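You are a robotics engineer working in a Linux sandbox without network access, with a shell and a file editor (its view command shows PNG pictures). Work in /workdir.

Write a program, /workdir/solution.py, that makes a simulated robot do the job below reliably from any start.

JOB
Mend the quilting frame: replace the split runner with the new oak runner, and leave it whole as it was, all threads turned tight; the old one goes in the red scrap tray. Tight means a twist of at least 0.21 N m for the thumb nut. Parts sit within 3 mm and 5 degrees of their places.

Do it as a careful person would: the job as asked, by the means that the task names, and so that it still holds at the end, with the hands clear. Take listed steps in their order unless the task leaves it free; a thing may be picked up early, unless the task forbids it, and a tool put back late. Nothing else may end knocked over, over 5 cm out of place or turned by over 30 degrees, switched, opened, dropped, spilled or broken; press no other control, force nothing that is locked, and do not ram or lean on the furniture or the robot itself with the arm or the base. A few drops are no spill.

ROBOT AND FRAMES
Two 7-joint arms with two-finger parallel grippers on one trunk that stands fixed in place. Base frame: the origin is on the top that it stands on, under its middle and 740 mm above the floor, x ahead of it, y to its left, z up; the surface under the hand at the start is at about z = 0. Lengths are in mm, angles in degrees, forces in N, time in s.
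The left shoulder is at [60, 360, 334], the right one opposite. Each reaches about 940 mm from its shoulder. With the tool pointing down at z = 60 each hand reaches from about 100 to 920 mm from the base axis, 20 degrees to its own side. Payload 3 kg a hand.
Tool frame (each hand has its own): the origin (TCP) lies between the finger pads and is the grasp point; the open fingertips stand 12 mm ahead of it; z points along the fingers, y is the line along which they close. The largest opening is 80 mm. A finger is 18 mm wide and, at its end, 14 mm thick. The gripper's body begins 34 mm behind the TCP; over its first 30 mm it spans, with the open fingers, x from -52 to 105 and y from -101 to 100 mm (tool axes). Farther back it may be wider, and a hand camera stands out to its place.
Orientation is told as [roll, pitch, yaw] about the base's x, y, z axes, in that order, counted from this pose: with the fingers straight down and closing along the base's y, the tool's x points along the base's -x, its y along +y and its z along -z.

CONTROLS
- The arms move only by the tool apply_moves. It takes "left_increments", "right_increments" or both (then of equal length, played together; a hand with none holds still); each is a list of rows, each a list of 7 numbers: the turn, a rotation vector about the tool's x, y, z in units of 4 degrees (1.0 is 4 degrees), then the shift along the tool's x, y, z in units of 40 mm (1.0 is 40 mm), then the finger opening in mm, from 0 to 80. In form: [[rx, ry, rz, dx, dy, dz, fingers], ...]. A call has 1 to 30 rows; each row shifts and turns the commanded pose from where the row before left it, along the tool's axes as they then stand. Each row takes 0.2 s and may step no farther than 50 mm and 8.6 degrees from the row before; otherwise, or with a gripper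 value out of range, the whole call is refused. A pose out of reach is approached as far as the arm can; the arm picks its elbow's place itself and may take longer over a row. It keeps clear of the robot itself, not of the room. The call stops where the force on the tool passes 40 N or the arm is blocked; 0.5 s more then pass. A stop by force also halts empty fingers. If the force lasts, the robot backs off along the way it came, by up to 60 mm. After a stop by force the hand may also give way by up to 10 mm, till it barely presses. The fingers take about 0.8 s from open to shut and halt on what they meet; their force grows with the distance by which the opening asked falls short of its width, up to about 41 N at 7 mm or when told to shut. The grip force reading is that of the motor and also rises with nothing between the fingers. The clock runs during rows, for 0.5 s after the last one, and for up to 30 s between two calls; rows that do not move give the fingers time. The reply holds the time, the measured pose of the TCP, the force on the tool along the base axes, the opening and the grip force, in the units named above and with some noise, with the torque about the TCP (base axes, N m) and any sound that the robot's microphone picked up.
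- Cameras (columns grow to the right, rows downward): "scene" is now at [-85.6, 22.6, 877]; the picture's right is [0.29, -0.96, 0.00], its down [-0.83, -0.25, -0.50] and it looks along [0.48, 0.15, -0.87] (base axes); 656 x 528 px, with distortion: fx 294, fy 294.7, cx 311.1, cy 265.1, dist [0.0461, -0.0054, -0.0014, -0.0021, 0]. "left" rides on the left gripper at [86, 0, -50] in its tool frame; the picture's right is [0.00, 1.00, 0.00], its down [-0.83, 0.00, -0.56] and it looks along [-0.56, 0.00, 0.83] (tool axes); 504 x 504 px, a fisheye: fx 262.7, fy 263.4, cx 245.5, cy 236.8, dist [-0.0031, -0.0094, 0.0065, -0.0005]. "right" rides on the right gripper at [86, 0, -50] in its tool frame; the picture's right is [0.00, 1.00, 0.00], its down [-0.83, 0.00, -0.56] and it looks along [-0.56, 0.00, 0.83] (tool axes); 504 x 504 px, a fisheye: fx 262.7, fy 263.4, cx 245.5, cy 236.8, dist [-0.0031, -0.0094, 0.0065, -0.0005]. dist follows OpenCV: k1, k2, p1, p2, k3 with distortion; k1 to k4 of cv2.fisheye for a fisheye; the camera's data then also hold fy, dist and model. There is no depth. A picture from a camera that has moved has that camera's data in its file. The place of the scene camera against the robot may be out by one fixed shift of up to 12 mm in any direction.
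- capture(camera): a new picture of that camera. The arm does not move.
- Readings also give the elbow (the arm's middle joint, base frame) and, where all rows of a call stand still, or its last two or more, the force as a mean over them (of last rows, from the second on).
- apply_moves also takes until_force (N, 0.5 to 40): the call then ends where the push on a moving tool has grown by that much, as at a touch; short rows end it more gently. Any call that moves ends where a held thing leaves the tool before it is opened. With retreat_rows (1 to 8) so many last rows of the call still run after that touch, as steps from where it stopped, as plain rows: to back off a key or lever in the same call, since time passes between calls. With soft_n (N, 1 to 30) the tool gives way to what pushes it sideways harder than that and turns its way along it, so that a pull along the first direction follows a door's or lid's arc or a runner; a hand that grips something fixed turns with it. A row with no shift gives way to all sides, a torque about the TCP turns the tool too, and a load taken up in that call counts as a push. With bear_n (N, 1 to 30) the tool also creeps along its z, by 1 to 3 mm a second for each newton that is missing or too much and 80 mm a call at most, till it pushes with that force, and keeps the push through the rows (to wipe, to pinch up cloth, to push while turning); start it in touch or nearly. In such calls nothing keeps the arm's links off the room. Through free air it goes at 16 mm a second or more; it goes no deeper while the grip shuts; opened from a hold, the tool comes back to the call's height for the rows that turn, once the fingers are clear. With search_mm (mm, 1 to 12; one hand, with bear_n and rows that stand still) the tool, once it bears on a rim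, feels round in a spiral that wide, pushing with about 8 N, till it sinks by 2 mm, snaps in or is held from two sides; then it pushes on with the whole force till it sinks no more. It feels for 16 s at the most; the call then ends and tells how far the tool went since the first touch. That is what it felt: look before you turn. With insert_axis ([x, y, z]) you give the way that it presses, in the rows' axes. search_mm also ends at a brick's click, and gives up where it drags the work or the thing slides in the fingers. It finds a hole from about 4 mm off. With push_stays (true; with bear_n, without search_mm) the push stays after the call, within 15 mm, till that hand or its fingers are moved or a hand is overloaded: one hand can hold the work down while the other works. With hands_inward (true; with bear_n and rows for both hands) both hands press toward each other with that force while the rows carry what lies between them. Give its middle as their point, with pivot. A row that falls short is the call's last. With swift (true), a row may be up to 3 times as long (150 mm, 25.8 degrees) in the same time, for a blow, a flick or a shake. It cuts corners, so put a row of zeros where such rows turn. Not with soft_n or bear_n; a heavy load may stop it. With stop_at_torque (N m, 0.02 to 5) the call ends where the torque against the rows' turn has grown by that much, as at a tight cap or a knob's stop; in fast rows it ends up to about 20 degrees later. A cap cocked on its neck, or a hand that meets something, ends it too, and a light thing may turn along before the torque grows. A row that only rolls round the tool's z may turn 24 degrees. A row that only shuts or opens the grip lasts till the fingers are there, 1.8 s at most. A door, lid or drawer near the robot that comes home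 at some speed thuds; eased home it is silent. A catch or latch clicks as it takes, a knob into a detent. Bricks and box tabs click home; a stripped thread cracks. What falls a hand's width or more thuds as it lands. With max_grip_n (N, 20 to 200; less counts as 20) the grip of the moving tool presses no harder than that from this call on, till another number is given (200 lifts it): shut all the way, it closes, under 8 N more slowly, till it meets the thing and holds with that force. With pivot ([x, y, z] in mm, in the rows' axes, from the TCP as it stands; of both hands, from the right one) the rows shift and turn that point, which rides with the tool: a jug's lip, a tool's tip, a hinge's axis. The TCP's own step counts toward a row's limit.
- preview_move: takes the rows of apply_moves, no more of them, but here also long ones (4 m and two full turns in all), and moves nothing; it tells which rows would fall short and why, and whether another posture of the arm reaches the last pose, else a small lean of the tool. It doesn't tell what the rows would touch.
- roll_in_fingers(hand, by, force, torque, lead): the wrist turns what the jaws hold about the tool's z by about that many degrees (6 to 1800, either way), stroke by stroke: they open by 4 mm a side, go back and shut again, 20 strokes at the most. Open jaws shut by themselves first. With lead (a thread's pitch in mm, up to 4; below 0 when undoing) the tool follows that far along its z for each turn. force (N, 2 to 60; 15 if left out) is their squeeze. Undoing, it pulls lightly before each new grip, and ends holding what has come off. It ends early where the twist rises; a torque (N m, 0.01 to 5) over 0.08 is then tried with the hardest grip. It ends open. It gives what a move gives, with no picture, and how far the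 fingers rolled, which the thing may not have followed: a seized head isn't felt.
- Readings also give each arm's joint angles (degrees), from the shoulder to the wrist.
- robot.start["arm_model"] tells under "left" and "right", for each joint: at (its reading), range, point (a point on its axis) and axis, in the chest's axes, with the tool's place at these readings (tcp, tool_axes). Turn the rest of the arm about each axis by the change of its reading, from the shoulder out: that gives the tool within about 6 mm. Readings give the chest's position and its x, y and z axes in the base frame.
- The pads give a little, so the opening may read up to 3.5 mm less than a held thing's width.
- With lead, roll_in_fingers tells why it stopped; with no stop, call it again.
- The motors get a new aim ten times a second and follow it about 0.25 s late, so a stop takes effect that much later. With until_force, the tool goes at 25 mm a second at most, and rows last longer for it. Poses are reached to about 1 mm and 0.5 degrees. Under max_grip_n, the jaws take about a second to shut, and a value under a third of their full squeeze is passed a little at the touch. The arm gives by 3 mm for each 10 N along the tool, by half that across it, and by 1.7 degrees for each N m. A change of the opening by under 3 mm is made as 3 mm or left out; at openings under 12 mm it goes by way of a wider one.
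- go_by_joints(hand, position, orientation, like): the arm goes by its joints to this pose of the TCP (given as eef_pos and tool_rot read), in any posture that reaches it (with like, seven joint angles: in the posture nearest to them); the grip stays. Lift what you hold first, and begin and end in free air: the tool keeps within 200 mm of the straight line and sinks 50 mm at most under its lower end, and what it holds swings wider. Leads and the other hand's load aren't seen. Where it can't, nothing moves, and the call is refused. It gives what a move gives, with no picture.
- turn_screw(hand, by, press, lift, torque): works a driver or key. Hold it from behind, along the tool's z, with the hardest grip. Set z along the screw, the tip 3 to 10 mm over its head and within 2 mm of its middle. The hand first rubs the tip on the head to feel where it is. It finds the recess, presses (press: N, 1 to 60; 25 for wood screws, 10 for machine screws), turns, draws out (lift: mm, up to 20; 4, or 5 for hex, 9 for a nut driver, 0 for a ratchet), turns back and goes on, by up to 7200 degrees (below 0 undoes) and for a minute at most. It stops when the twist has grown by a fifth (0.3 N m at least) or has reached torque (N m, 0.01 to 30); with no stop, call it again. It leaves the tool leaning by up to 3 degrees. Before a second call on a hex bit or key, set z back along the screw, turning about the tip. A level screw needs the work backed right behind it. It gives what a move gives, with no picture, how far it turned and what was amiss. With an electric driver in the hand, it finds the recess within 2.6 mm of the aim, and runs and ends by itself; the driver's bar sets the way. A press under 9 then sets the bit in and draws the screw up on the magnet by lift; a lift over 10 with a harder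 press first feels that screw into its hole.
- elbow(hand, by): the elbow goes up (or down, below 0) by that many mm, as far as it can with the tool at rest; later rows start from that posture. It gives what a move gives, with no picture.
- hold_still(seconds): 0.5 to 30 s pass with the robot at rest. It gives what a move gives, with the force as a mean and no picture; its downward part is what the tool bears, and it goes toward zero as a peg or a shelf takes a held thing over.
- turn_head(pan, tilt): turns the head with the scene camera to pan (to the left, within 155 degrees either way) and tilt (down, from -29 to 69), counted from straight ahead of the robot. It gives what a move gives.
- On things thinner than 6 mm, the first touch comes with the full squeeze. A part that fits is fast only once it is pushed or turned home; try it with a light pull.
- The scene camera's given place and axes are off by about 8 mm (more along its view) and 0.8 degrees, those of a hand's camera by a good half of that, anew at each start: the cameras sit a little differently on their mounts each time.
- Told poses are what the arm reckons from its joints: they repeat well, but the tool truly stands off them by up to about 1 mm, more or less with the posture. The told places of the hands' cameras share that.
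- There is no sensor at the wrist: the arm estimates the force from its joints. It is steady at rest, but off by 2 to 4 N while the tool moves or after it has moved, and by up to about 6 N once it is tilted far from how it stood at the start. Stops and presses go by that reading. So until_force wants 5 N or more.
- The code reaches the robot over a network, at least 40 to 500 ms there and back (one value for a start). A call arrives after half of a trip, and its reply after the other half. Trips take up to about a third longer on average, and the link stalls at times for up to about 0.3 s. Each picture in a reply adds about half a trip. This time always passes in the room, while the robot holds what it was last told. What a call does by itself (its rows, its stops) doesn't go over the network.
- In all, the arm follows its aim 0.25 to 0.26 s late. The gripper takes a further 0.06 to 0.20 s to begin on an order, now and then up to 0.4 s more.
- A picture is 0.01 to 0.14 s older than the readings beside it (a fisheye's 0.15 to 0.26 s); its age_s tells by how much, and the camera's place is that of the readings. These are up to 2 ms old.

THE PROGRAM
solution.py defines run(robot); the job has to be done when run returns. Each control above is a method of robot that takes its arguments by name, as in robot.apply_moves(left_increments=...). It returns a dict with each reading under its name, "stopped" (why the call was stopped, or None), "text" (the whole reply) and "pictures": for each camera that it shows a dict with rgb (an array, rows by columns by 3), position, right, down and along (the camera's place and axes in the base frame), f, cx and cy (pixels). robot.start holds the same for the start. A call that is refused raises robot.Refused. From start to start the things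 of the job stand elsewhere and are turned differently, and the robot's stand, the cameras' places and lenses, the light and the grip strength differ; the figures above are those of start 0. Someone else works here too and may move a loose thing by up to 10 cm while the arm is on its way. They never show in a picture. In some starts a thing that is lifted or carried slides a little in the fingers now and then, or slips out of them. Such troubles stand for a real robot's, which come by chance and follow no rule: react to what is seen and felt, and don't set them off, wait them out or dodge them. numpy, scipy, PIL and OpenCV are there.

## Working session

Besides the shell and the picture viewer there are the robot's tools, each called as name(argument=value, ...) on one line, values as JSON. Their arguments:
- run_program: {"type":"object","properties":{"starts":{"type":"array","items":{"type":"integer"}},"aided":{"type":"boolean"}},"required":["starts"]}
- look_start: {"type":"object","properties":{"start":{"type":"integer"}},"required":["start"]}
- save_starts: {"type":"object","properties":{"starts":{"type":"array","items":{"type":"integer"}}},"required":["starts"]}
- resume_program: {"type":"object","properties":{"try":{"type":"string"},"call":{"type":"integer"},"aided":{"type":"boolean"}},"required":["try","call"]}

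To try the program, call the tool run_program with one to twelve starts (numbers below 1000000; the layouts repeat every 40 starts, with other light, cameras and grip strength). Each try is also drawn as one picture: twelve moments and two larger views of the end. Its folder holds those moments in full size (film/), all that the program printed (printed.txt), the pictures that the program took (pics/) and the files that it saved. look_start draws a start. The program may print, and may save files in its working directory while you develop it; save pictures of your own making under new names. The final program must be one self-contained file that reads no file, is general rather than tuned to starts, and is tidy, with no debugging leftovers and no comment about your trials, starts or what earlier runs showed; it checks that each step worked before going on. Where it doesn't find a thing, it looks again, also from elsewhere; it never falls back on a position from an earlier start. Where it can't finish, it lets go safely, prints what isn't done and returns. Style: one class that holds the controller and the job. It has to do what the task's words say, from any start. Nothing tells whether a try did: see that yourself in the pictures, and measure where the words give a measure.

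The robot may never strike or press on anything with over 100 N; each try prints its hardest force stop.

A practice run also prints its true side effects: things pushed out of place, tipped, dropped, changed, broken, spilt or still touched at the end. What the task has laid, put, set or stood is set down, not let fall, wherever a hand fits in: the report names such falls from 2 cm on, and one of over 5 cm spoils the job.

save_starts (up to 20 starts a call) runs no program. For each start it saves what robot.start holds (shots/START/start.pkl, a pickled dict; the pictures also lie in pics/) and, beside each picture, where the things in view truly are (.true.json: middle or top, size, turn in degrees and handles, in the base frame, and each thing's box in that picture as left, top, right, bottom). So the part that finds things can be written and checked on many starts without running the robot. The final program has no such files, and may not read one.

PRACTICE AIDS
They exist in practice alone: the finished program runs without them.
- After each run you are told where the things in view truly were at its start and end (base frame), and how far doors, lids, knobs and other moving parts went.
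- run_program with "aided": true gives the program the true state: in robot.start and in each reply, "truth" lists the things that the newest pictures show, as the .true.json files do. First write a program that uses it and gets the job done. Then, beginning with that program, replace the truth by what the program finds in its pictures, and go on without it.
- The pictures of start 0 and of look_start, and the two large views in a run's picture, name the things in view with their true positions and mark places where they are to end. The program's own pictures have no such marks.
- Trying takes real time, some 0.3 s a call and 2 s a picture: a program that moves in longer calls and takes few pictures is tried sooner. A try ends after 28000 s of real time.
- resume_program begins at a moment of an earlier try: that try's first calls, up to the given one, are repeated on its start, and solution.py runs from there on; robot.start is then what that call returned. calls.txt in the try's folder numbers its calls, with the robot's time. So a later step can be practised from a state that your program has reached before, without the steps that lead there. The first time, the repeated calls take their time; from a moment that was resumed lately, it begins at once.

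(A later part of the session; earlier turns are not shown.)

```bash
cd /workdir/dev; cat src/a_vision.py
```

```text
"""Mends the quilting frame: exchanges its split runner for the new oak one.

Lengths are in mm and angles in degrees. A pose is a 4 x 4 matrix. A part's origin is the middle
of its underside, with x along its length. A hand's origin is the TCP, with z up the wrist, y along
the closing line of the fingers and the camera on the side of -x.
"""
from itertools import islice, product
from types import SimpleNamespace

import cv2
import numpy as np
from scipy.spatial.transform import Rotation

SIDES = (1, -1)
STUD_X, STUD_Y = 125.0, 78.0
FOOT_TOP, RUNNER_TOP, STRETCHER_TOP, STUD_TOP = 50.0, 68.0, 82.0, 96.0


# ---------------------------------------------------------------- poses

def pose(x=0.0, y=0.0, z=0.0, yaw=0.0, pitch=0.0, roll=0.0):
    matrix = np.eye(4)
    matrix[:3, :3] = Rotation.from_euler('xyz', [roll, pitch, yaw], degrees=True).as_matrix()
    matrix[:3, 3] = x, y, z
    return matrix


def nudge(change):
    """The pose of a shift and a rotation vector, given as six numbers."""
    matrix = np.eye(4)
    matrix[:3, :3] = cv2.Rodrigues(np.radians(np.asarray(change[3:6], float)))[0]
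    matrix[:3, 3] = change[:3]
    return matrix


def difference(first, second):
    """The six numbers of the nudge that takes the first pose to the second."""
    step = np.linalg.inv(first) @ second
    return np.r_[step[:3, 3], Rotation.from_matrix(step[:3, :3]).as_rotvec(degrees=True)]


def carry(matrix, points):
    return np.asarray(points, float) @ matrix[:3, :3].T + matrix[:3, 3]


def heading(matrix):
    return np.degrees(np.arctan2(matrix[1, 0], matrix[0, 0]))


def wrap(angle, period=360.0):
    return (angle + period / 2) % period - period / 2


def unit(vectors):
    return vectors / (np.linalg.norm(vectors, axis=-1, keepdims=True) + 1e-9)


# ---------------------------------------------------------------- shapes
# An edge sample is a row: point (0:3), tangent (3:6), direction across the edge (6:9), whether
# that side is known to be the brighter one (9), distance to the next like edge (10), weight (11).

def line(start, end, across, bright=0, grain=14.0, weight=1.0):
    start, end = np.array(start, float), np.array(end, float)
    count = max(3, int(np.linalg.norm(end - start) / 5))
    points = start + np.outer((np.arange(count) + 0.5) / count, end - start)
    return np.c_[points, np.tile([*unit(end - start), *across, bright, grain, weight], (count, 1))]


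def ring(x, y, z, radius, bright=0, weight=1.0, count=14):
    angle = np.arange(count) * 2 * np.pi / count
    out = np.c_[np.cos(angle), np.sin(angle), np.zeros(count)]
    return np.c_[[x, y, z] + radius * out, np.cross([0, 0, 1], out), out,
                 np.tile([bright, 2 * radius, weight], (count, 1))]


def rectangle(half_x, half_y, z, x=0.0, **style):
    sides = [line([x - half_x, s * half_y, z], [x + half_x, s * half_y, z], [0, -s, 0], **style) for s in SIDES]
    ends = [line([x + s * half_x, -half_y, z], [x + s * half_x, half_y, z], [-s, 0, 0], **style) for s in SIDES]
    return np.vstack(sides + ends)


def moved(matrix, edges):
    return np.c_[carry(matrix, edges[:, :3]), edges[:, 3:6] @ matrix[:3, :3].T,
                 edges[:, 6:9] @ matrix[:3, :3].T, edges[:, 9:]]


def solid(half_x, half_y, bottom, top, x=0.0, y=0.0, axis=None):
    """A box, or a cylinder along the axis with that index."""
    return SimpleNamespace(middle=np.array([x, y, (bottom + top) / 2]), axis=axis,
                           half=np.array([half_x, half_y, (top - bottom) / 2]))


def shape(edges, solids, roll=0):
    """A thing as it rests: upright, rolled by 90 so that its top faces -y, or rolled by 180."""
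    half = np.max([np.abs(body.middle) + body.half for body in solids], 0) * [1, 1, 0.5]
    return SimpleNamespace(edges=np.vstack(edges), solids=solids, half=half, height=2 * half[2], roll=roll,
                           round=solids[0].axis == 2, depth=15.0 if half[2] < 8.5 else 2 * half[2] + 1)


def bar_shapes(half_x, half_y, height, holes, tape, **style):
    """A bar upright, on its side and, if that looks different, upside down."""
    def box(half_y, height, **top):
        return [rectangle(half_x, half_y, height, **top), rectangle(half_x, half_y, 0, weight=0.2)]

    flanks = [moved(pose(0, height / 2, half_y, roll=90), marks) for marks in holes + tape]
    flanks += [moved(pose(0, -height / 2, half_y, roll=-90), marks) for marks in holes]
    body = [solid(half_x, half_y, 0, height)]
    shapes = [shape(box(half_y, height, **style) + holes + tape, body),
              shape(box(height / 2, 2 * half_y) + flanks, [solid(half_x, height / 2, 0, 2 * half_y)], 90)]
    return shapes + [shape(box(half_y, height) + holes, body, 180)] * bool(tape)


def runner_shapes(whole):
    tape = [rectangle(100, 10, 18.2, bright=1, grain=10.0)]
    tape += [line([-98, s * (6 + t), 18.2], [98, s * (6 + t), 18.2], [0, s * t, 0], 1, 2.0, 0.4)
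             for s in SIDES for t in SIDES]
    if whole:
        tape += [ring(30.67 * k, 0, 18.2, 1.7, bright=1, weight=0.6, count=8) for k in range(-3, 4)]
    return bar_shapes(150, 15, 18, [ring(s * STUD_X, 0, 18, 4.8, bright=1) for s in SIDES], tape, weight=0.4)


def nut_shapes():
    """A thumb nut upright, on its rim and upside down; its head is 12 thick and has a boss under it."""
    def head(z, **style):
        return ring(0, 0, z, 13.7, count=24, **style)

    hole, boss = ring(0, 0, 16, 4.3, bright=1), ring(0, 0, 16, 8.8)
    rims = np.vstack([moved(pose(0, y, 13.7, roll=90), edges) for y, edges in
                      [(8, head(16)), (8, head(4)), (24, boss)]])
    rims[:, 6:9] = unit(rims[:, 6:9] + np.outer(np.sign(rims[:, 1]), [0, 1, 0]))
    holes = [moved(pose(0, 8 * s, 13.7, roll=90 * s), hole) for s in SIDES]
    return [shape([head(16), hole], [solid(13.7, 13.7, 0, 16, axis=2)]),
            shape([rims] + holes, [solid(13.7, 6, 0, 27.4, 0, -2, 1), solid(8.8, 2, 4.9, 22.5, 0, 6, 1)], 90),
            shape([head(12), head(0, weight=0.5), hole, boss],
                  [solid(13.7, 13.7, 0, 12, axis=2), solid(8.8, 8.8, 12, 16, axis=2)], 180)]


def stand_shape():
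    edges = [line([-107, s * 14.7, 28], [107, s * 14.7, 28], [0, s, 0], weight=0.5) for s in SIDES]
    solids = [solid(107, 14.7, 10, 28)]
    for s in SIDES:
        edges.append(rectangle(17.5, 112, 0, s * STUD_X, weight=0.3))
        edges += [line([s * x, -96, FOOT_TOP], [s * x, 96, FOOT_TOP], [1, 0, 0], weight=0.5) for x in (107.5, 142.5)]
        solids += [solid(17.5, 96, 0, FOOT_TOP, s * STUD_X), solid(17.5, 112, 0, 36, s * STUD_X)]
        for t in SIDES:
            edges.append(ring(s * STUD_X, t * STUD_Y, STUD_TOP - 0.5, 3.5, weight=1.5, count=10))
            solids.append(solid(4, 4, FOOT_TOP, STUD_TOP - 1, s * STUD_X, t * STUD_Y, 2))
    return shape(edges, solids)


STAND = stand_shape()
RUNNERS, SPLIT_RUNNERS, NUTS = runner_shapes(True), runner_shapes(False), nut_shapes()
STRETCHERS = bar_shapes(112, 14, 14, [ring(x, 0, 14, 4.7, bright=1, weight=1.5) for x in (-78, -26, 26, 78)], [],
                        bright=1)
RUNNER, STRETCHER, NUT = RUNNERS[0], STRETCHERS[0], NUTS[0]
TRAY = shape([rectangle(170.5, 43.6, 21.5), rectangle(170.5, 43.6, 0, weight=0.3)], [solid(170.5, 43.6, 0, 21.5)])
LEAFLET_SOLIDS = [solid(218, 102 - 12.5 * k, 0, 45 * (k + 1), 0, 12.5 * k) for k in range(6)]


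def on_leaflet(across, up):
    """Points of the leaflet's sheet, which leans back over its foot."""
    across, up = (a.ravel() for a in np.broadcast_arrays(across, up))
    return np.c_[across, up * 150 / 297 - 96.5, up * 265 / 297]


def hand_solids(opening):
    """What of a hand stands in its own camera's view."""
    solids = [solid(44, 105, 33, 100, 8)]
    for s in SIDES:
        solids += [solid(12, 12, -14, 14, 0, s * (opening / 2 + 10)), solid(14, 24, 8, 40, 0, s * (opening / 2 + 26))]
    return solids


# ---------------------------------------------------------------- pictures

def project(view, points, camera=None):
    camera = view.camera if camera is None else camera
    x, y, z = np.moveaxis((points - camera[:3, 3]) @ camera[:3, :3], -1, 0)
    lens = view.lens
    k = lens['dist']
    if lens['model'] == 'fisheye':
        radius = np.hypot(x, y) + 1e-9
        angle = np.arctan2(radius, z)
        scale = angle * np.polyval([k[3], k[2], k[1], k[0], 1], angle ** 2) / radius
        u, v = x * scale, y * scale
    else:
        a, b = x / np.maximum(z, 1.0), y / np.maximum(z, 1.0)
        r2 = np.minimum(a * a + b * b, 3.0)
        scale = np.polyval([k[4], k[1], k[0], 1], r2)
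        u = a * scale + 2 * k[2] * a * b + k[3] * (r2 + 2 * a * a)
        v = b * scale + 2 * k[3] * a * b + k[2] * (r2 + 2 * b * b)
    return np.stack([lens['f'] * u + lens['cx'], lens['fy'] * v + lens['cy']], -1)


def view_of(picture, correction, clarity=1.0):
    """A picture with its camera's pose; clarity is the share of the usual edges that this camera can show."""
    told = np.eye(4)
    told[:3] = np.c_[picture['right'], picture['down'], picture['along'], picture['position']]
    image = cv2.GaussianBlur(picture['rgb'].astype(np.float32), (0, 0), 0.6)
    usable = np.zeros(image.shape[:2], np.uint8)
    usable[3:-3, 3:-3] = 1
    if picture['model'] == 'fisheye':
        v, u = np.indices(usable.shape)
        usable[np.hypot(u - picture['cx'], v - picture['cy']) > 1.08 * picture['f']] = 0
    return SimpleNamespace(lens=picture, image=image, usable=usable, told=told, camera=told @ nudge(correction),
                           clarity=clarity, blocks=[])


def sample(image, pixels, mode=cv2.INTER_LINEAR):
    return cv2.remap(image, pixels.astype(np.float32), None, mode)


def hidden(eye, points, matrix, solids, margin):
    """Which points have one of the solids between them and the eye."""
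    inverse = np.linalg.inv(matrix)
    local = carry(inverse, points)
    ray = carry(inverse, eye) - local
    ray[np.abs(ray) < 1e-6] = 1e-6
    blocked = np.zeros(len(points), bool)
    for body in solids:
        start, half = local - body.middle, body.half + margin
        first, second = (-half - start) / ray, (half - start) / ray
        enter = np.minimum(first, second).max(1).clip(0)
        leave = np.maximum(first, second).min(1).clip(None, 1)
        hit = enter < leave
        if body.axis is not None:
            offset, way = np.delete(start, body.axis, 1), np.delete(ray, body.axis, 1)
            nearest = np.clip(-(offset * way).sum(1) / (way ** 2).sum(1), enter, leave)
            hit &= np.linalg.norm(offset + nearest[:, None] * way, axis=1) < half[0]
        blocked |= hit
    return blocked


def outline(form, eye):
    """A shape's edges, with the flanks of its cylinders as seen from the eye."""
    edges = [form.edges]
    for body in form.solids:
        if body.axis is not None:
            side = unit(np.cross(eye - body.middle, np.eye(3)[body.axis]))
            reach = np.eye(3)[body.axis] * (body.half - 1)
            for s in SIDES:
                flank = body.middle + s * body.half[0] * side
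                edges += [line(flank - reach, flank + reach, s * side, 0, 2 * body.half[0], 1.5)]
    return np.vstack(edges)


def seen_edges(view, model, where):
    """The edges of a model, a list of (shape, pose), that the view can show; in the model's axes."""
    eye = view.camera[:3, 3]
    placed = [(form, where @ seat) for form, seat in model]
    found = []
    for index, (form, matrix) in enumerate(placed):
        edges = outline(form, carry(np.linalg.inv(matrix), eye))
        points = carry(matrix, edges[:, :3])
        blocked = sample(view.usable, project(view, points)[None], cv2.INTER_NEAREST)[0] == 0
        for other, (other_form, other_matrix) in enumerate(placed):
            blocked |= hidden(eye, points, other_matrix, other_form.solids, -0.3 if other == index else 0.8)
        for solids, other_matrix in view.blocks:
            blocked |= hidden(eye, points, other_matrix, solids, 0.8)
        found.append(moved(model[index][1], edges[~blocked]))
    return np.vstack(found)


def match(view, model, where, reach):
    """Looks across each edge, up to reach away, for where the picture has it."""
    edges = seen_edges(view, model, where)
    world = moved(where, edges)
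    pixels = project(view, world[:, :3])
    tangent = unit(project(view, world[:, :3] + 0.2 * world[:, 3:6]) - pixels)
    normal = tangent[:, ::-1] * [1, -1]
    across = ((project(view, world[:, :3] + 0.2 * world[:, 6:9]) - pixels) * normal).sum(1) / 0.2
    normal *= np.sign(across)[:, None]
    scale = view.lens['f'] / np.linalg.norm(world[:, :3] - view.camera[:3, 3], axis=1)
    window = np.clip(reach * scale, 1.5, 14.0)
    keep = np.abs(across) * edges[:, 10] > np.maximum(2.2, 1.2 * window)
    edges, pixels, tangent, normal, window = (a[keep] for a in (edges, pixels, tangent, normal, window))
    found = SimpleNamespace(view=view, points=edges[:, :3], normal=normal, pixels=pixels, window=window,
                            due=view.clarity * edges[:, 11], weight=edges[:, 11])
    if not keep.any():
        return found
    steps = np.arange(-2 * int(window.max() + 2), 2 * int(window.max() + 2) + 1) / 2
    track = pixels[:, None] + steps[:, None] * normal[:, None]
    spread = np.clip(edges[:, 10] * scale[keep] / 12, 0.3, 1.5)[:, None, None] * tangent[:, None]
    profile = sum(sample(view.image, track + k * spread, cv2.INTER_CUBIC) for k in (-1, 0, 1)) / 3
    slope, steps = profile[:, 2:] - profile[:, :-2], steps[1:-1]
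    strength = np.where(edges[:, 9:10] > 0, slope.mean(2).clip(0), np.sqrt((slope ** 2).mean(2)))
    peak = (strength[:, 1:-1] >= strength[:, :-2]) & (strength[:, 1:-1] > strength[:, 2:])
    contrast = strength / (profile[:, 1:-1].mean(2).clip(0) + 25)
    nearness = (1 - (steps[1:-1] / (window[:, None] + 0.75)) ** 2).clip(0)
    merit = peak * np.sqrt(contrast[:, 1:-1]) * nearness
    rows, best = np.arange(len(edges)), merit.argmax(1) + 1
    before, at, after = (strength[rows, best + k] for k in (-1, 0, 1))
    offset = steps[best] + 0.25 * np.clip((after - before) / (2 * at - before - after + 1e-6), -1, 1)
    found.pixels = pixels + offset[:, None] * normal
    found.weight = edges[:, 11] * (merit.max(1) > 0) * np.clip((contrast[rows, best] - 0.015) / 0.06, 0, 1)
    return found


def solve(matches, where, prior, spread, correction=None):
    """Robust least squares for the pose that the matches show, and for the camera's correction if given."""
    def misfit(values):
        matrix = where @ nudge(values)
        cameras = [m.view.camera if correction is None else m.view.told @ nudge(values[6:]) for m in matches]
        return np.concatenate([((project(m.view, carry(matrix, m.points), camera) - m.pixels) * m.normal).sum(1)
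                               for m, camera in zip(matches, cameras)])

    weight, due, window = (np.concatenate([getattr(m, key) for m in matches]) for key in ('weight', 'due', 'window'))
    values = np.zeros(6) if correction is None else np.r_[np.zeros(6), correction]
    bias = np.r_[difference(prior, where), np.zeros(len(values) - 6)]
    stiffness = 1 / np.r_[spread, [6, 6, 6, 1, 1, 1]][:len(values)] ** 2
    errors = misfit(values)
    jacobian = np.array([(misfit(values + 0.01 * e) - errors) / 0.01 for e in np.eye(len(values))]).T
    for tolerance in (2.0, 1.0, 0.5, 0.3, 0.2, 0.2):
        trust = weight / (1 + (errors / (tolerance * window)) ** 2)
        normal_matrix = (jacobian.T * trust) @ jacobian + np.diag(stiffness)
        values = values - np.linalg.solve(normal_matrix, jacobian.T @ (trust * errors) + stiffness * (bias + values))
        errors = misfit(values)
    agreeing = (weight / (1 + (errors / 0.9) ** 4)).sum()
    return SimpleNamespace(pose=where @ nudge(values), correction=values[6:], score=agreeing / (due.sum() + 3),
                           support=agreeing, doubt=np.sqrt(np.diag(np.linalg.inv(normal_matrix))))


def fit(views, model, start, spread, reaches=(4, 4, 2, 2, 1, 1), prior=None):
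    """Draws a model's pose onto the edges in the views; spread is how far each of its six numbers may go."""
    result = SimpleNamespace(pose=start)
    for reach in reaches:
        matches = [match(view, model, result.pose, reach) for view in views]
        result = solve(matches, result.pose, start if prior is None else prior, spread)
    return result


def plan_view(view, middle, half, cell, z):
    """The picture as seen from straight above at height z, rows along y and columns along x; and where it is known."""
    axis = np.arange(-half, half + 1) * cell
    points = np.stack([*np.meshgrid(middle[0] + axis, middle[1] + axis), np.full((len(axis),) * 2, float(z))], -1)
    pixels = project(view, points)
    known = sample(view.usable, pixels, cv2.INTER_NEAREST) > 0
    for solids, matrix in view.blocks:
        coarse = points[::4, ::4]
        blocked = hidden(view.camera[:3, 3], coarse.reshape(-1, 3), matrix, solids, 1.0).reshape(coarse.shape[:2])
        known &= ~np.kron(blocked, np.ones((4, 4), bool))[:len(axis), :len(axis)]
    scale = view.lens['f'] / np.linalg.norm(view.camera[:3, 3] - [*middle[:2], z])
    image = cv2.GaussianBlur(view.image, (0, 0), max(0.1, 0.4 * cell * scale - 0.3))
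    return sample(image, pixels), known


def edge_channels(image, known):
    """Per cell, the way in which it gets brighter, and the doubled angle of its colour edge."""
    level = np.log(cv2.GaussianBlur(image, (0, 0), 0.7) + 25)
    dx, dy = cv2.Sobel(level, cv2.CV_32F, 1, 0) / 8, cv2.Sobel(level, cv2.CV_32F, 0, 1) / 8
    bright = np.dstack([dx.mean(2), dy.mean(2)])
    bright /= np.sqrt((bright ** 2).sum(2, keepdims=True) + 0.07 ** 2)
    doubled = np.dstack([(dx * dx - dy * dy).mean(2), (2 * dx * dy).mean(2)])
    doubled /= (dx * dx + dy * dy).mean(2, keepdims=True) + 0.05 ** 2
    return np.dstack([bright, doubled]) * known[..., None]


def search(view, model, middle, radius, yaws, cell, count=3):
    """The likeliest level poses of a model within radius of middle, at middle's height."""
    overhead, zenith = [], np.array([0, 0, 1e5])
    for form, seat in model:
        edges = moved(seat, outline(form, zenith))
        edges = edges[(edges[:, 10] >= 1.5 * cell) & (edges[:, 11] >= 0.4) & (np.hypot(edges[:, 5], edges[:, 8]) < 0.9)]
        for other_form, other_seat in model:
            edges = edges[~hidden(zenith, edges[:, :3], other_seat, other_form.solids, -0.3)]
        overhead.append(edges)
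    edges = np.vstack(overhead)
    border, half = int(np.linalg.norm(edges[:, :2], axis=1).max() / cell + 2), int(radius / cell)
    levels, level_of = np.unique(edges[:, 2].round(), return_inverse=True)
    channels = [edge_channels(*plan_view(view, middle, half + border, cell, middle[2] + z)) for z in levels]
    size = cv2.getOptimalDFTSize(2 * (half + border) + 1)
    padding = ((0, size - len(channels[0])),) * 2
    spectra = {(level, k): cv2.dft(np.pad(channels[level][..., k].astype(np.float32), padding))
               for level in range(len(levels)) for k in range(4)}
    best = np.full((2 * half + 1,) * 2, -np.inf)
    best_yaw = np.zeros_like(best)
    for yaw in yaws:
        turned = moved(pose(yaw=yaw), edges)
        column, row = (np.round(turned[:, :2] / cell).astype(int) + border).T
        nx, ny, signed = turned[:, 6], turned[:, 7], turned[:, 9]
        wanted = np.c_[nx * signed, ny * signed, (nx * nx - ny * ny) * (1 - signed), 2 * nx * ny * (1 - signed)]
        total = np.zeros((size, size), np.float32)
        for (level, k), spectrum in spectra.items():
            amount = wanted[:, k] * turned[:, 11] * (level_of == level)
            if amount.any():
                kernel = np.zeros((size, size), np.float32)
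                np.add.at(kernel, (row, column), amount)
                total += cv2.mulSpectrums(spectrum, cv2.dft(kernel), 0, conjB=True)
        score = cv2.idft(total, flags=cv2.DFT_REAL_OUTPUT | cv2.DFT_SCALE)[:len(best), :len(best)]
        best_yaw[score > best] = yaw
        best = np.maximum(best, score)
    found = []
    rows, columns = np.indices(best.shape)
    for _ in range(count):
        row, column = np.unravel_index(best.argmax(), best.shape)
        found.append(pose(middle[0] + (column - half) * cell, middle[1] + (row - half) * cell, middle[2],
                          best_yaw[row, column]))
        best[np.hypot(rows - row, columns - column) * cell < 15] = -np.inf
    return found


def find_leaflet(view):
    """The pose of the standing leaflet, a sheet with print on it that is brighter than its surroundings; or None."""
    def read(image, points):
        flat = (points[:, 0] + 1j * points[:, 1]) * np.exp(1j * np.radians(places[:, 2:]))
        world = np.dstack([places[:, :1] + flat.real, places[:, 1:2] + flat.imag, points[:, 2] + 0 * flat.real])
        return cv2.remap(image, project(view, world).astype(np.float32), None, cv2.INTER_LINEAR,
                         borderMode=cv2.BORDER_REPLICATE)

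    def rim(outside):
        across, up = np.linspace(-190, 190, 9), np.linspace(20, 277, 7)
        return np.vstack([on_leaflet(across, -outside), on_leaflet(across, 297 + outside),
                          on_leaflet(-210 - outside, up), on_leaflet(210 + outside, up)])

    level = np.log(view.image[..., 2] + 10)
    paper = cv2.morphologyEx(level, cv2.MORPH_CLOSE, cv2.getStructuringElement(cv2.MORPH_ELLIPSE, (15, 15)))
    ground = cv2.morphologyEx(paper, cv2.MORPH_OPEN, cv2.getStructuringElement(cv2.MORPH_ELLIPSE, (21, 21)))
    ink = cv2.GaussianBlur((ground - level).clip(0, 0.5) * (ground - np.median(ground)).clip(0, 0.5), (0, 0), 4)
    inside = on_leaflet(*np.meshgrid(np.linspace(-180, 180, 7), np.linspace(30, 260, 5)))
    places = np.array(list(product(range(-200, 1001, 40), range(-700, 801, 40), range(0, 360, 15))), float)
    x, y = (view.camera[:2, 3] - places[:, :2]).T
    places = places[y * np.cos(np.radians(places[:, 2])) - x * np.sin(np.radians(places[:, 2])) < 200]
    for step in (40, 20, 10, 5, 2.5):
        contrast = (read(paper, rim(-step - 5)) - read(paper, rim(step + 5))) / 0.3
        score = contrast.clip(0, 1).mean(1) * (read(ink, inside) / 0.08).clip(0, 1).mean(1)
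        best = places[np.argsort(-score)[:60]]
        around = np.array(list(product((-1, 0, 1), repeat=3))) * [0.5, 0.5, 0.1875] * step
        places = np.unique((best[:, None] + around).reshape(-1, 3), axis=0)
    return pose(*best[0, :2], 0, best[0, 2]) if score.max() > 0.15 else None
```

```bash
cd /workdir/dev; sed -n 1,460p src/b_job.py
```

```text
# ---------------------------------------------------------------- the robot and the job

HANDS = {'right': 1, 'left': -1}
OTHER = {'right': 'left', 'left': 'right'}
TRAVEL = 150.0                  # height of the TCP between places
REACH = (310.0, 770.0)          # from the shoulder, with the fingers down
LIMBS = np.hypot([316.0, 384.0], 82.5)  # upper arm and forearm
WRIST_AT = np.array([-88.0, 207.0])     # the forearm's end from the TCP, outward and up
WRIST = (-197.0, 103.0)         # the part of the last joint's range that is used
REST = (5.0, 330.0, 560.0)      # azimuth outward, distance from the shoulder and height of a resting hand
MEETING = (450.0, 0.0, 400.0)   # where one hand passes a part to the other
FACING = [5.0, -16.0, 4.0, 149.0, 97.0, 84.0, -43.0]    # the joints of an arm whose hand points at the other one
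OPEN, AJAR = 44.0, 38.0         # openings of the fingers: to come down round a part, and to turn past a nut
OFF_CENTRE = 70.0               # a bar that is held farther from its middle is laid down and taken anew
TIP = 38.0                      # how far the open hand goes sideways to tip a part off its side
PITCH = 1.25                    # of the thread
THREAD_TOP = 89.7               # height of a nut's underside where it leaves the thread
STROKE = 300.0                  # of the wrist
TIGHT = (0.29, 0.25)            # N m that a nut has to be felt to hold, early and after many strokes; 0.21 is asked
LIGHT, FIRM, FULL = 22.0, 42.0, 200.0   # N: grips; the light one slips over a nut that has come home
AWKWARD = 25.0                  # the cost of a grip from which on another way is sought
MAP_MIDDLE, MAP_HALF, MAP_CELL = np.array([400.0, 50.0]), 130, 5.0
LEVEL = (10, 10, 1.5, 0.1, 0.1, 5)      # how far the six numbers of a fit may go for a thing that lies flat
LOOSE = (10, 10, 8, 1, 1, 5)
FLAT = (10, 10, 0.1, 0.1, 0.1, 5)
FAR = (20, 20, 5, 0.5, 0.5, 5)
FALLEN = (10, 10, 10, 6, 10, 5)
IN_FINGERS = (2, 1, 5, 0.7, 5, 1.5)

HAND_POINTS = np.array([(x, s * y, z) for s in SIDES for xs, ys, z in
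                        [((-9, 9), (22, 36), -12), ((-12, 12), (62,), 15), ((-35, -12, 12, 35), (101,), 34),
                         ((-40, 45), (30, 55, 80), 34), ((-60, -80, -105), (35,), 34), ((52, -105), (10,), 34),
                         ((0,), (70,), 34)] for x in xs for y in ys], float)


def footprint(form):
    x, y = np.meshgrid(np.linspace(-1, 1, max(3, int(form.half[0] / 12))), (-1, 1))
    return np.c_[x.ravel() * form.half[0], y.ravel() * form.half[1], np.zeros(x.size)]


def raised(matrix, z):
    """The same pose at height z."""
    return pose(z=z - matrix[2, 3]) @ matrix


def levelled(matrix, z):
    return pose(*matrix[:2, 3], z, heading(matrix))


def apart(first, second):
    return np.linalg.norm(first[:2, 3] - second[:2, 3])


def depth_in(placed, points, margin):
    """How deep each point lies in any of the shapes, each with its pose, if they are grown by a margin."""
    return np.max([(body.half + margin - np.abs(carry(np.linalg.inv(at), points) - body.middle)).min(1)
                   for form, at in placed for body in form.solids], 0)


def distance_from(mask):
    return MAP_CELL * cv2.distanceTransform((~mask).astype(np.uint8), cv2.DIST_L2, 5).clip(0, 999)


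def without_specks(mask):
    return cv2.morphologyEx(mask.astype(np.uint8), cv2.MORPH_OPEN, np.ones((5, 5))) > 0


def part(name, forms, seat=None):
    """A part is mounted at its seat on the stand, is held with a grip, or lies at its pose; it waits on its spot."""
    return SimpleNamespace(name=name, forms=forms, form=forms[0], seat=seat, mounted=seat is not None, pose=None,
                           spot=None, grip=None, looks=None, first_looks=None, lost=False, fallen=False)


class FrameMender:
    """Drives the two arms through the repair, finding everything in the cameras' pictures."""

    def __init__(self, robot):
        self.robot = robot
        self.state = dict(robot.start)
        chest = np.array(self.state['chest position'])
        self.shoulder = {hand: chest + self.state['arm_model'][hand]['point'][0] for hand in HANDS}
        self.aim = {hand: self.reading(hand) for hand in HANDS}
        self.opening = {hand: min(80.0, self.state[hand + '_grip_width']) for hand in HANDS}
        self.held = dict.fromkeys(HANDS)
        self.resting = dict.fromkeys(HANDS, False)
        self.correction = {camera: np.zeros(6) for camera in ('scene', *HANDS)}
        self.mount = {hand: np.linalg.inv(self.reading(hand)) @ view_of(self.state['pictures'][hand], np.zeros(6)).told
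                      for hand in HANDS}
        self.bias = {hand: np.eye(4) for hand in HANDS}
        self.clarity = dict.fromkeys(HANDS, 1.0)
        self.calibrated = set()

        self.nuts = [part(f'thumb nut {k + 1}', NUTS, pose(s * STUD_X, t * STUD_Y, STRETCHER_TOP))
                     for k, (s, t) in enumerate(product(SIDES, SIDES))]
        self.stretchers = [part(f'stretcher {k + 1}', STRETCHERS, pose(s * STUD_X, 0, RUNNER_TOP, 90))
                           for k, s in enumerate(SIDES)]
        self.sound = part('sound runner', RUNNERS, pose(0, STUD_Y, FOOT_TOP))
        self.split = part('split runner', SPLIT_RUNNERS, pose(0, -STUD_Y, FOOT_TOP))
        self.new = part('new runner', RUNNERS, self.split.seat)
        self.new.mounted = False
        self.tray = part('scrap tray', [TRAY])
        self.parts = [*self.nuts, *self.stretchers, self.sound, self.split, self.new, self.tray]
        self.stand = None
        self.leaflet = None
        self.maps = None
        self.slid = []
        self.shunned = []
        self.barred = []

    # ------------------------------------------------------------ arms

    def call(self, name, **arguments):
        reply = getattr(self.robot, name)(**arguments)
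        self.state.update(reply)
        return reply

    def reading(self, hand):
        roll, pitch, yaw = self.state[hand + '_tool_rot']
        return pose(*self.state[hand + '_eef_pos'], yaw, pitch, roll)

    def tool(self, hand):
        """The hand's pose, in agreement with its camera."""
        return self.reading(hand) @ self.bias[hand]

    def check_hold(self, hand):
        """Raises if a held part is no longer between the fingers."""
        thing = self.held[hand]
        if thing is not None and abs(self.state[hand + '_grip_width'] - 2 * thing.form.half[1]) > 4.5:
            self.let_go(hand, 0)
            thing.lost = True
            raise RuntimeError(f'{thing.name} slipped out of the fingers')

    def play(self, hand, steps, **options):
        """Plays steps, each six numbers of a nudge and an opening. Tells whether they ran to their end."""
        self.resting[hand] = False
        for first in range(0, len(steps), 30):
            some = np.array(steps[first:first + 30], float)
            rows = np.c_[some[:, 3:6] * [-1, 1, -1] / 4, some[:, :3] * [-1, 1, -1] / 40, some[:, 6]]
            reply = self.call('apply_moves', **{hand + '_increments': rows.tolist()}, **options)
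            self.opening[hand] = some[-1, 6]
            for step in some:
                self.aim[hand] = self.aim[hand] @ nudge(step)
            miss = difference(self.aim[hand], self.reading(hand))
            stopped = reply['stopped'] or np.linalg.norm(miss[:3]) > 6 or np.linalg.norm(miss[3:]) > 4
            if stopped:
                self.aim[hand] = self.reading(hand)
            self.check_hold(hand)
            if stopped:
                return False
        return True

    def pause(self, hand, opening=None, **options):
        """Stands still for a row, or till the fingers are at a new opening."""
        return self.play(hand, [[0] * 6 + [self.opening[hand] if opening is None else opening]], **options)

    def trace(self, hand, path, **options):
        return self.play(hand, [[*difference(a, b), self.opening[hand]] for a, b in zip(path, path[1:])], **options)

    def shift(self, hand, change, pace=25.0, **options):
        """Nudges the aim along a straight line, by pace mm a row at the most."""
        count = int(max(1, np.ceil(np.linalg.norm(change[:3]) / pace), np.ceil(np.linalg.norm(change[3:]) / 7)))
        return self.trace(hand, [nudge(np.asarray(change) * k / count) for k in range(count + 1)], **options)

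    def glide(self, hand, target, pace=25.0, **options):
        return self.shift(hand, difference(self.aim[hand], target @ np.linalg.inv(self.bias[hand])), pace, **options)

    def rise(self, hand, by, pace=25.0, **options):
        return self.shift(hand, difference(self.aim[hand], pose(z=by) @ self.aim[hand]), pace, **options)

    def settle(self, hand, target):
        """Goes to a pose nearby and works off what the joints' friction leaves."""
        for gain in (1.0,) + (0.7,) * 4 + (0.5,) * 9:
            error = difference(self.tool(hand), target)
            there = np.linalg.norm(error[:2]) < 0.3 and np.all(np.abs(error[2:]) < [1.5, 0.6, 0.6, 0.14])
            if there or not self.shift(hand, gain * error, 12.0):
                break

    def touch_down(self, hand, lowest, force=5.0):
        """Lowers the hand gently till it meets something or its TCP is at lowest; gives the height reached."""
        self.rise(hand, lowest - self.tool(hand)[2, 3], 1.8, until_force=force)
        return self.tool(hand)[2, 3]

    def circle_down(self, hand, depth, radius):
        """Lowers the hand along a helix that ends on its own axis, so that a hole can find its stud."""
        share = np.linspace(0, 1, 29)
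        sway = radius * np.minimum(1, 7 * np.minimum(share, 1 - share)) * np.exp(9j * np.pi * share)
        path = [pose(*point) @ self.aim[hand] for point in np.c_[sway.real, sway.imag, -depth * share].round(1)]
        self.trace(hand, path, until_force=10.0)

    def station(self, hand, tool):
        """A level hand's azimuth and distance from its shoulder, its height and its last joint's angle."""
        x, y = tool[:2, 3] - self.shoulder[hand][:2]
        azimuth = np.degrees(np.arctan2(y, x))
        middle = np.mean(WRIST)
        wrist = middle + wrap(HANDS[hand] * (azimuth - heading(tool)) - middle)
        return np.array([azimuth, np.hypot(x, y), tool[2, 3], wrist])

    def at_station(self, hand, station):
        azimuth, radius, z, wrist = station
        x, y = self.shoulder[hand][:2] + radius * np.array([np.cos(np.radians(azimuth)), np.sin(np.radians(azimuth))])
        return pose(x, y, z, azimuth - HANDS[hand] * wrist)

    def slopes(self, hand, station):
        """How steeply upper arm and forearm rise at a station, with the elbow up in the arm's own plane."""
        out, up = station[1:3] + WRIST_AT - [0, self.shoulder[hand][2]]
        span = np.hypot(out, up)
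        bends = np.arccos(np.clip((LIMBS ** 2 + span ** 2 - LIMBS[::-1] ** 2) / (2 * LIMBS * span), -1, 1))
        return np.degrees(np.arctan2(up, out) + bends * SIDES)

    def sweep(self, hand, start, end):
        """The poses that a hand passes while its joints turn evenly from one station to another."""
        stations = np.linspace(start, end, 12)
        slopes = np.radians(np.linspace(self.slopes(hand, start), self.slopes(hand, end), 12))
        wrists = np.c_[np.cos(slopes) @ LIMBS, np.sin(slopes) @ LIMBS + self.shoulder[hand][2]]
        stations[:, 1:3] = wrists - WRIST_AT
        return [self.at_station(hand, station) for station in stations]

    def lean(self, hand, station):
        """By how much too far an elbow that is drawn back stands out to its side, where a wall may be."""
        behind = max(0.0, -LIMBS[0] * np.cos(np.radians(self.slopes(hand, station)[0])))
        return max(0.0, HANDS[hand] * behind * np.sin(np.radians(station[0])) - 50)

    def by_joints(self, hand, target, like):
        """Goes by the joints to a pose. Tells whether it got there."""
        orientation = Rotation.from_matrix(target[:3, :3]).as_euler('xyz', degrees=True)
        reply = self.call('go_by_joints', hand=hand, position=target[:3, 3].tolist(),
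                          orientation=orientation.tolist(), like=[float(angle) for angle in like])
        self.resting[hand] = False
        self.aim[hand] = self.reading(hand) if reply['stopped'] else target
        self.check_hold(hand)
        return not reply['stopped']

    def swing(self, hand, station):
        """Goes to a station by the joints; by rows along the same way where that is refused, as near the other arm."""
        upper, fore = self.slopes(hand, station)
        like = [HANDS[hand] * station[0], 75.4 - upper, 0, 26.8 + upper - fore, 0, 77.8 + fore, station[3]]
        try:
            return self.by_joints(hand, self.at_station(hand, station), like)
        except self.robot.Refused:
            way = self.sweep(hand, self.station(hand, self.tool(hand)), station)
            return all(self.glide(hand, tool, 15.0) for tool in way[1:])

    def routes(self, hand, start, end):
        """Ways to a station, each a list of stations; first that which keeps the hand and its load clearest."""
        obstacles, thing = self.obstacles(), self.held[hand]
        load = np.empty((0, 3)) if thing is None else carry(thing.grip, footprint(thing.form))
        points = np.vstack([HAND_POINTS, load])

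        def cost(stations):
            tools = [tool for a, b in zip([start, *stations], stations) for tool in self.sweep(hand, a, b)]
            gaps = np.array([self.gap(carry(tool, points), obstacles) for tool in tools])
            lean = sum(self.lean(hand, self.station(hand, tool)) for tool in tools)
            return (np.maximum(0, 25 - gaps) + 10 * np.maximum(0, 8 - gaps)).sum() + 5 * lean + 5 * len(stations)

        least = cost([end])
        if least < 15:
            yield [end]
        routes = [] if least < 15 else [[end]]
        for share, radius, higher in product((0, 0.5, 1), (None, 340, 420, 560), (0, 90)):
            hub = start + share * (end - start)
            hub[1:3] = radius or hub[1], min(hub[2] + higher, REST[2])
            routes.append([np.r_[hub[:3], start[3]], np.r_[hub[:3], end[3]], end])
        yield from sorted(routes, key=cost)

    def lift(self, hand):
        height = self.tool(hand)[2, 3]
        return height > TRAVEL - 5 or self.rise(hand, TRAVEL - height)

    def go(self, hand, end):
        """Lifts a hand and brings it to a station, by another way if the first fails."""
        for rank in (0, 1, 3, 6):
            self.lift(hand)
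            route = next(islice(self.routes(hand, self.station(hand, self.tool(hand)), end), rank, None))
            if all(self.swing(hand, station) for station in route):
                return
        self.barred.append((hand, self.at_station(hand, end)))
        raise RuntimeError(f'the {hand} arm found no way')

    def travel(self, hand, target):
        """Brings a hand over the things on the table to a level pose that is no lower than TRAVEL."""
        self.rest(OTHER[hand])
        self.lift(hand)
        target = levelled(target, max(TRAVEL, target[2, 3]))
        start, end = self.station(hand, self.tool(hand)), self.station(hand, target)
        near = np.linalg.norm(target[:3, 3] - self.tool(hand)[:3, 3]) < 100 and abs(end[3] - start[3]) < 30
        if not (near and self.glide(hand, target)):
            self.go(hand, end)

    def rest(self, hand):
        """Puts an arm up and to its own side, out of the other's way and of the scene camera's view."""
        if not self.resting[hand]:
            self.go(hand, np.array([-HANDS[hand] * REST[0], *REST[1:], 0.0]))
            self.resting[hand] = True

    # ------------------------------------------------------------ room to work

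    def where(self, thing, stand=None):
        return (self.stand if stand is None else stand) @ thing.seat if thing.mounted else thing.pose

    def obstacles(self, without=(), stand=None, frame=True, spots=False):
        """The upright solids round the work: robot, frame, loose things and, if asked, the spots kept for them."""
        stand = self.stand if stand is None else stand
        placed = [(solid(33, 33, 0, 900, axis=2), np.eye(4)), (solid(76, 76, 0, 108, axis=2), np.eye(4))]
        placed += [(solid(95, 95, 0, 420, axis=2), pose(*shoulder[:2])) for shoulder in self.shoulder.values()]
        if self.leaflet is not None:
            placed += [(body, self.leaflet) for body in LEAFLET_SOLIDS]
        if frame and stand is not None:
            placed += [(body, stand) for body in STAND.solids]
        for thing in self.parts:
            if any(thing is other for other in without):
                continue
            lies = thing.grip is None and (frame and stand is not None if thing.mounted else thing.pose is not None)
            places = [self.where(thing, stand) if lies and not thing.lost else None, thing.spot if spots else None]
            placed += [(thing.form.solids[0], matrix) for matrix in places if matrix is not None]
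        middles = np.array([carry(matrix, body.middle) for body, matrix in placed])
        halves = np.array([body.half for body, _ in placed])
        return SimpleNamespace(middle=middles[:, :2], half=halves[:, :2], top=middles[:, 2] + halves[:, 2],
                               axes=np.array([matrix[:2, :2] for _, matrix in placed]),
                               round=np.array([body.axis == 2 for body, _ in placed]))

    def on_map(self, name, points):
        cells = np.round((points[:, :2] - MAP_MIDDLE) / MAP_CELL).astype(int).clip(-MAP_HALF, MAP_HALF) + MAP_HALF
        return getattr(self.maps, name)[cells[:, 1], cells[:, 0]]

    def gap(self, points, obstacles):
        """The least level distance of the points from anything that stands as high as they are."""
        local = np.einsum('pki,kij->pkj', points[:, None, :2] - obstacles.middle, obstacles.axes)
        over = np.abs(local) - obstacles.half
        distance = np.where(obstacles.round, np.linalg.norm(local, axis=2) - obstacles.half[:, 0],
                            np.linalg.norm(over.clip(0), axis=2) + over.max(2).clip(None, 0))
        gap = np.where(points[:, 2:] < obstacles.top + 2, distance, 999).min()
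        if self.maps is not None:
            for name, height in (('clutter', 70), ('tall', 300)):
                gap = min(gap, np.where(points[:, 2] < height, self.on_map(name, points), 999).min())
        return gap

    def strain(self, hand, tool, obstacles, margin=10.0, any_wrist=False):
        """By how many mm a hand's pose is out of reach or too near to something; 0 if it is good."""
        station, points = self.station(hand, tool), carry(tool, HAND_POINTS)
        radius, wrist, place, shoulder = station[1], station[3], tool[:2, 3], self.shoulder[hand][:2]
        other = self.shoulder[OTHER[hand]][:2]
        nearest = shoulder + (place - shoulder) * np.clip(-shoulder @ (place - shoulder) / radius ** 2, 0, 1)
        parked = other + REST[1] * np.array([np.cos(np.radians(REST[0])), HANDS[hand] * np.sin(np.radians(REST[0]))])
        gap = self.gap(points, obstacles)
        excess = [REACH[0] - radius, radius - REACH[1], 5 * (radius - REACH[1] - 20), 2 * (margin - gap), -5 * gap,
                  150 - np.linalg.norm(points[:, :2] - other, axis=1).min(), 170 - np.linalg.norm(place - parked),
                  40 - place[0], self.lean(hand, station), 105 - np.linalg.norm(nearest)]
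        excess += [AWKWARD for name, failed in self.barred
                   if name == hand and apart(failed, tool) < 40 and abs(wrap(heading(failed) - heading(tool))) < 20]
        if not any_wrist:
            excess += [10 * (WRIST[0] - wrist), 10 * (wrist - WRIST[1])]
        return np.maximum(0, excess).sum()

    def goals(self, thing, target, stand=None):
        """The poses that a part may take at its 'seat', its 'spot' or in the 'tray', each with a cost."""
        stand = self.stand if stand is None else stand
        if target == 'tray':
            place = self.tray.pose @ pose(z=4)
        else:
            place = stand @ thing.seat if target == 'seat' else thing.spot
        if not thing.form.round:
            reversed_cost = 6 if thing.form is STRETCHER and target == 'seat' else 0
            return [(place, 0), (place @ pose(yaw=180), reversed_cost)]
        outward = np.degrees(np.arctan2(*(place[:2, 3] - stand[:2, 3])[::-1]))
        return [(pose(*place[:3, 3], outward + turn), abs(turn) / 100 * (target == 'seat'))
                for turn in range(-180, 180, 30)]

    def wrist_way(self, hand, tool):
        return abs(self.station(hand, tool)[3] - self.state[hand + '_joint angles'][6])

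    def best_goal(self, hand, grip, goals, obstacles):
        """The cost of the goal that a hand best brings a part to, and that goal."""
        hold = np.linalg.inv(grip)
        return min(((cost + self.strain(hand, goal @ hold, obstacles) + self.wrist_way(hand, goal @ hold) / 500, goal)
                    for goal, cost in goals), key=lambda option: option[0])

    def best_grip(self, thing, source, goals, obstacles, hands=HANDS):
        """The hand and grip with which a part is best taken at source and brought to one of the goals.

        A goal out of reach counts only so much, since the other hand can take the part over from the table.
        """
        loose = source is thing.pose and not thing.mounted
        farthest = max(0, thing.form.half[0] - (10 if loose else 90))
        offsets = sorted((offset for offset in range(-140, 141, 20) if abs(offset) <= farthest), key=abs)
        depth, options = thing.form.depth, []
        for hand, offset in product(hands, offsets):
            cost = abs(offset) / 15 + 10 * (abs(offset) > OFF_CENTRE)
            cost += (hand not in self.calibrated) + 0.2 * self.resting[hand]
            if options and cost >= min(option.cost for option in options):
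                continue
            if thing.form.round:
                tools = [pose(*source[:2, 3], source[2, 3] + depth, yaw) for yaw in range(0, 360, 30)]
                grips = [pose(z=-depth)] * len(tools)
                if thing.mounted:
                    cost += max(self.strain(hand, tool, obstacles, any_wrist=True) for tool in tools)
            else:
                grips = [pose(offset, 0, -depth, yaw) for yaw in (0, 180)]
                tools = [source @ np.linalg.inv(grip) for grip in grips]
            onward = [self.best_goal(hand, grip, goals, obstacles)[0] if goals else 0 for grip in grips[:2]]
            for k, (tool, grip) in enumerate(zip(tools, grips)):
                own = self.strain(hand, tool, obstacles) + self.wrist_way(hand, tool) / 500
                own += min(onward[k % 2], AWKWARD + 5)
                options.append(SimpleNamespace(hand=hand, tool=tool, grip=grip, cost=cost + own))
        return min(options, key=lambda option: option.cost)

    def handiness(self, thing, place, obstacles):
        """How much more it costs each hand than the better one to get at a part in a place."""
        costs = np.array([self.best_grip(thing, place, [], obstacles, [hand]).cost for hand in HANDS])
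        return costs - costs.min()

    def keep_spot(self, thing):
        """Chooses bare table near the frame for a part to wait on, handy for bringing it there and for fetching it."""
        seat, obstacles, rim = self.stand @ thing.seat, self.obstacles([thing, self.tray]), footprint(thing.form)
        fetch = self.handiness(thing, self.goals(thing, 'tray' if thing is self.split else 'seat')[0][0], obstacles)
        if thing.grip is None:
            bring = self.handiness(thing, self.where(thing), obstacles)
        else:
            bring = np.array([0 if self.held[hand] is thing else np.inf for hand in HANDS])
        obstacles = self.obstacles([thing], spots=True)
        grid = np.array(list(product(range(-440, 441, 20), repeat=2))) + self.stand[:2, 3]
        grid = grid[self.on_map('bare', grid) >= 30]
        costs = np.linalg.norm(grid - seat[:2, 3], axis=1) / 100
        reach = np.min([np.linalg.norm(grid - shoulder[:2], axis=1) for shoulder in self.shoulder.values()], 0)
        costs += ((380 - reach).clip(0) + (reach - 670).clip(0) + (240 - np.linalg.norm(grid, axis=1)).clip(0)) / 25
        for place in self.shunned:
            costs += (100 - np.linalg.norm(grid - place, axis=1)).clip(0)
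        if self.leaflet is not None:
            local = np.abs((grid - self.leaflet[:2, 3]) @ self.leaflet[:2, :2]) - LEAFLET_SOLIDS[0].half[:2]
            costs += (170 - np.linalg.norm(local.clip(0), axis=1)).clip(0) / 12
        yaws = (0,) if thing.form.round else heading(seat) + np.arange(0, 180, 22.5)
        best, room = (np.inf, None), 18.0 + TIP * (thing.form.roll == 90)
        for index in np.argsort(costs):
            if costs[index] >= best[0]:
                break
            for yaw in yaws:
                thing.spot = pose(*grid[index], 0, yaw)
                points = carry(thing.spot, rim)
                beyond, gap = self.on_map('beyond', points).max(), self.gap(points, obstacles)
                cost = (costs[index] + beyond / 60 + max(0, beyond - 80) / 3
                        + max(0, 90 - self.on_map('inland', points).min()) / 30
                        + max(0, 20 - self.on_map('bare', points).min())
                        + max(0, room + 17 - gap) + 15 * max(0, 8 - gap))
                if cost < best[0]:
                    tools = [goal @ pose(z=15) for goal, _ in self.goals(thing, 'spot')]
                    tools = tools[::len(tools) // 4 or 1]
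                    strains = [min(self.strain(hand, tool, obstacles, room) for tool in tools) for hand in HANDS]
                    cost += min(bring + strains) + min(fetch + strains) / 2
                    best = min(best, (cost, thing.spot), key=lambda option: option[0])
        thing.spot = best[1]
        if best[0] > 4 * AWKWARD:
            raise RuntimeError(f'there is no room to lay {thing.name} down')

    def job_strain(self, stand):
        """How awkward the whole job would be with the frame standing so."""
        total, gone = 0.0, []
        for thing in (*self.nuts, *self.stretchers, self.split):
            gone.append(thing)
            goals = self.goals(thing, 'tray', stand) if thing is self.split else []
```

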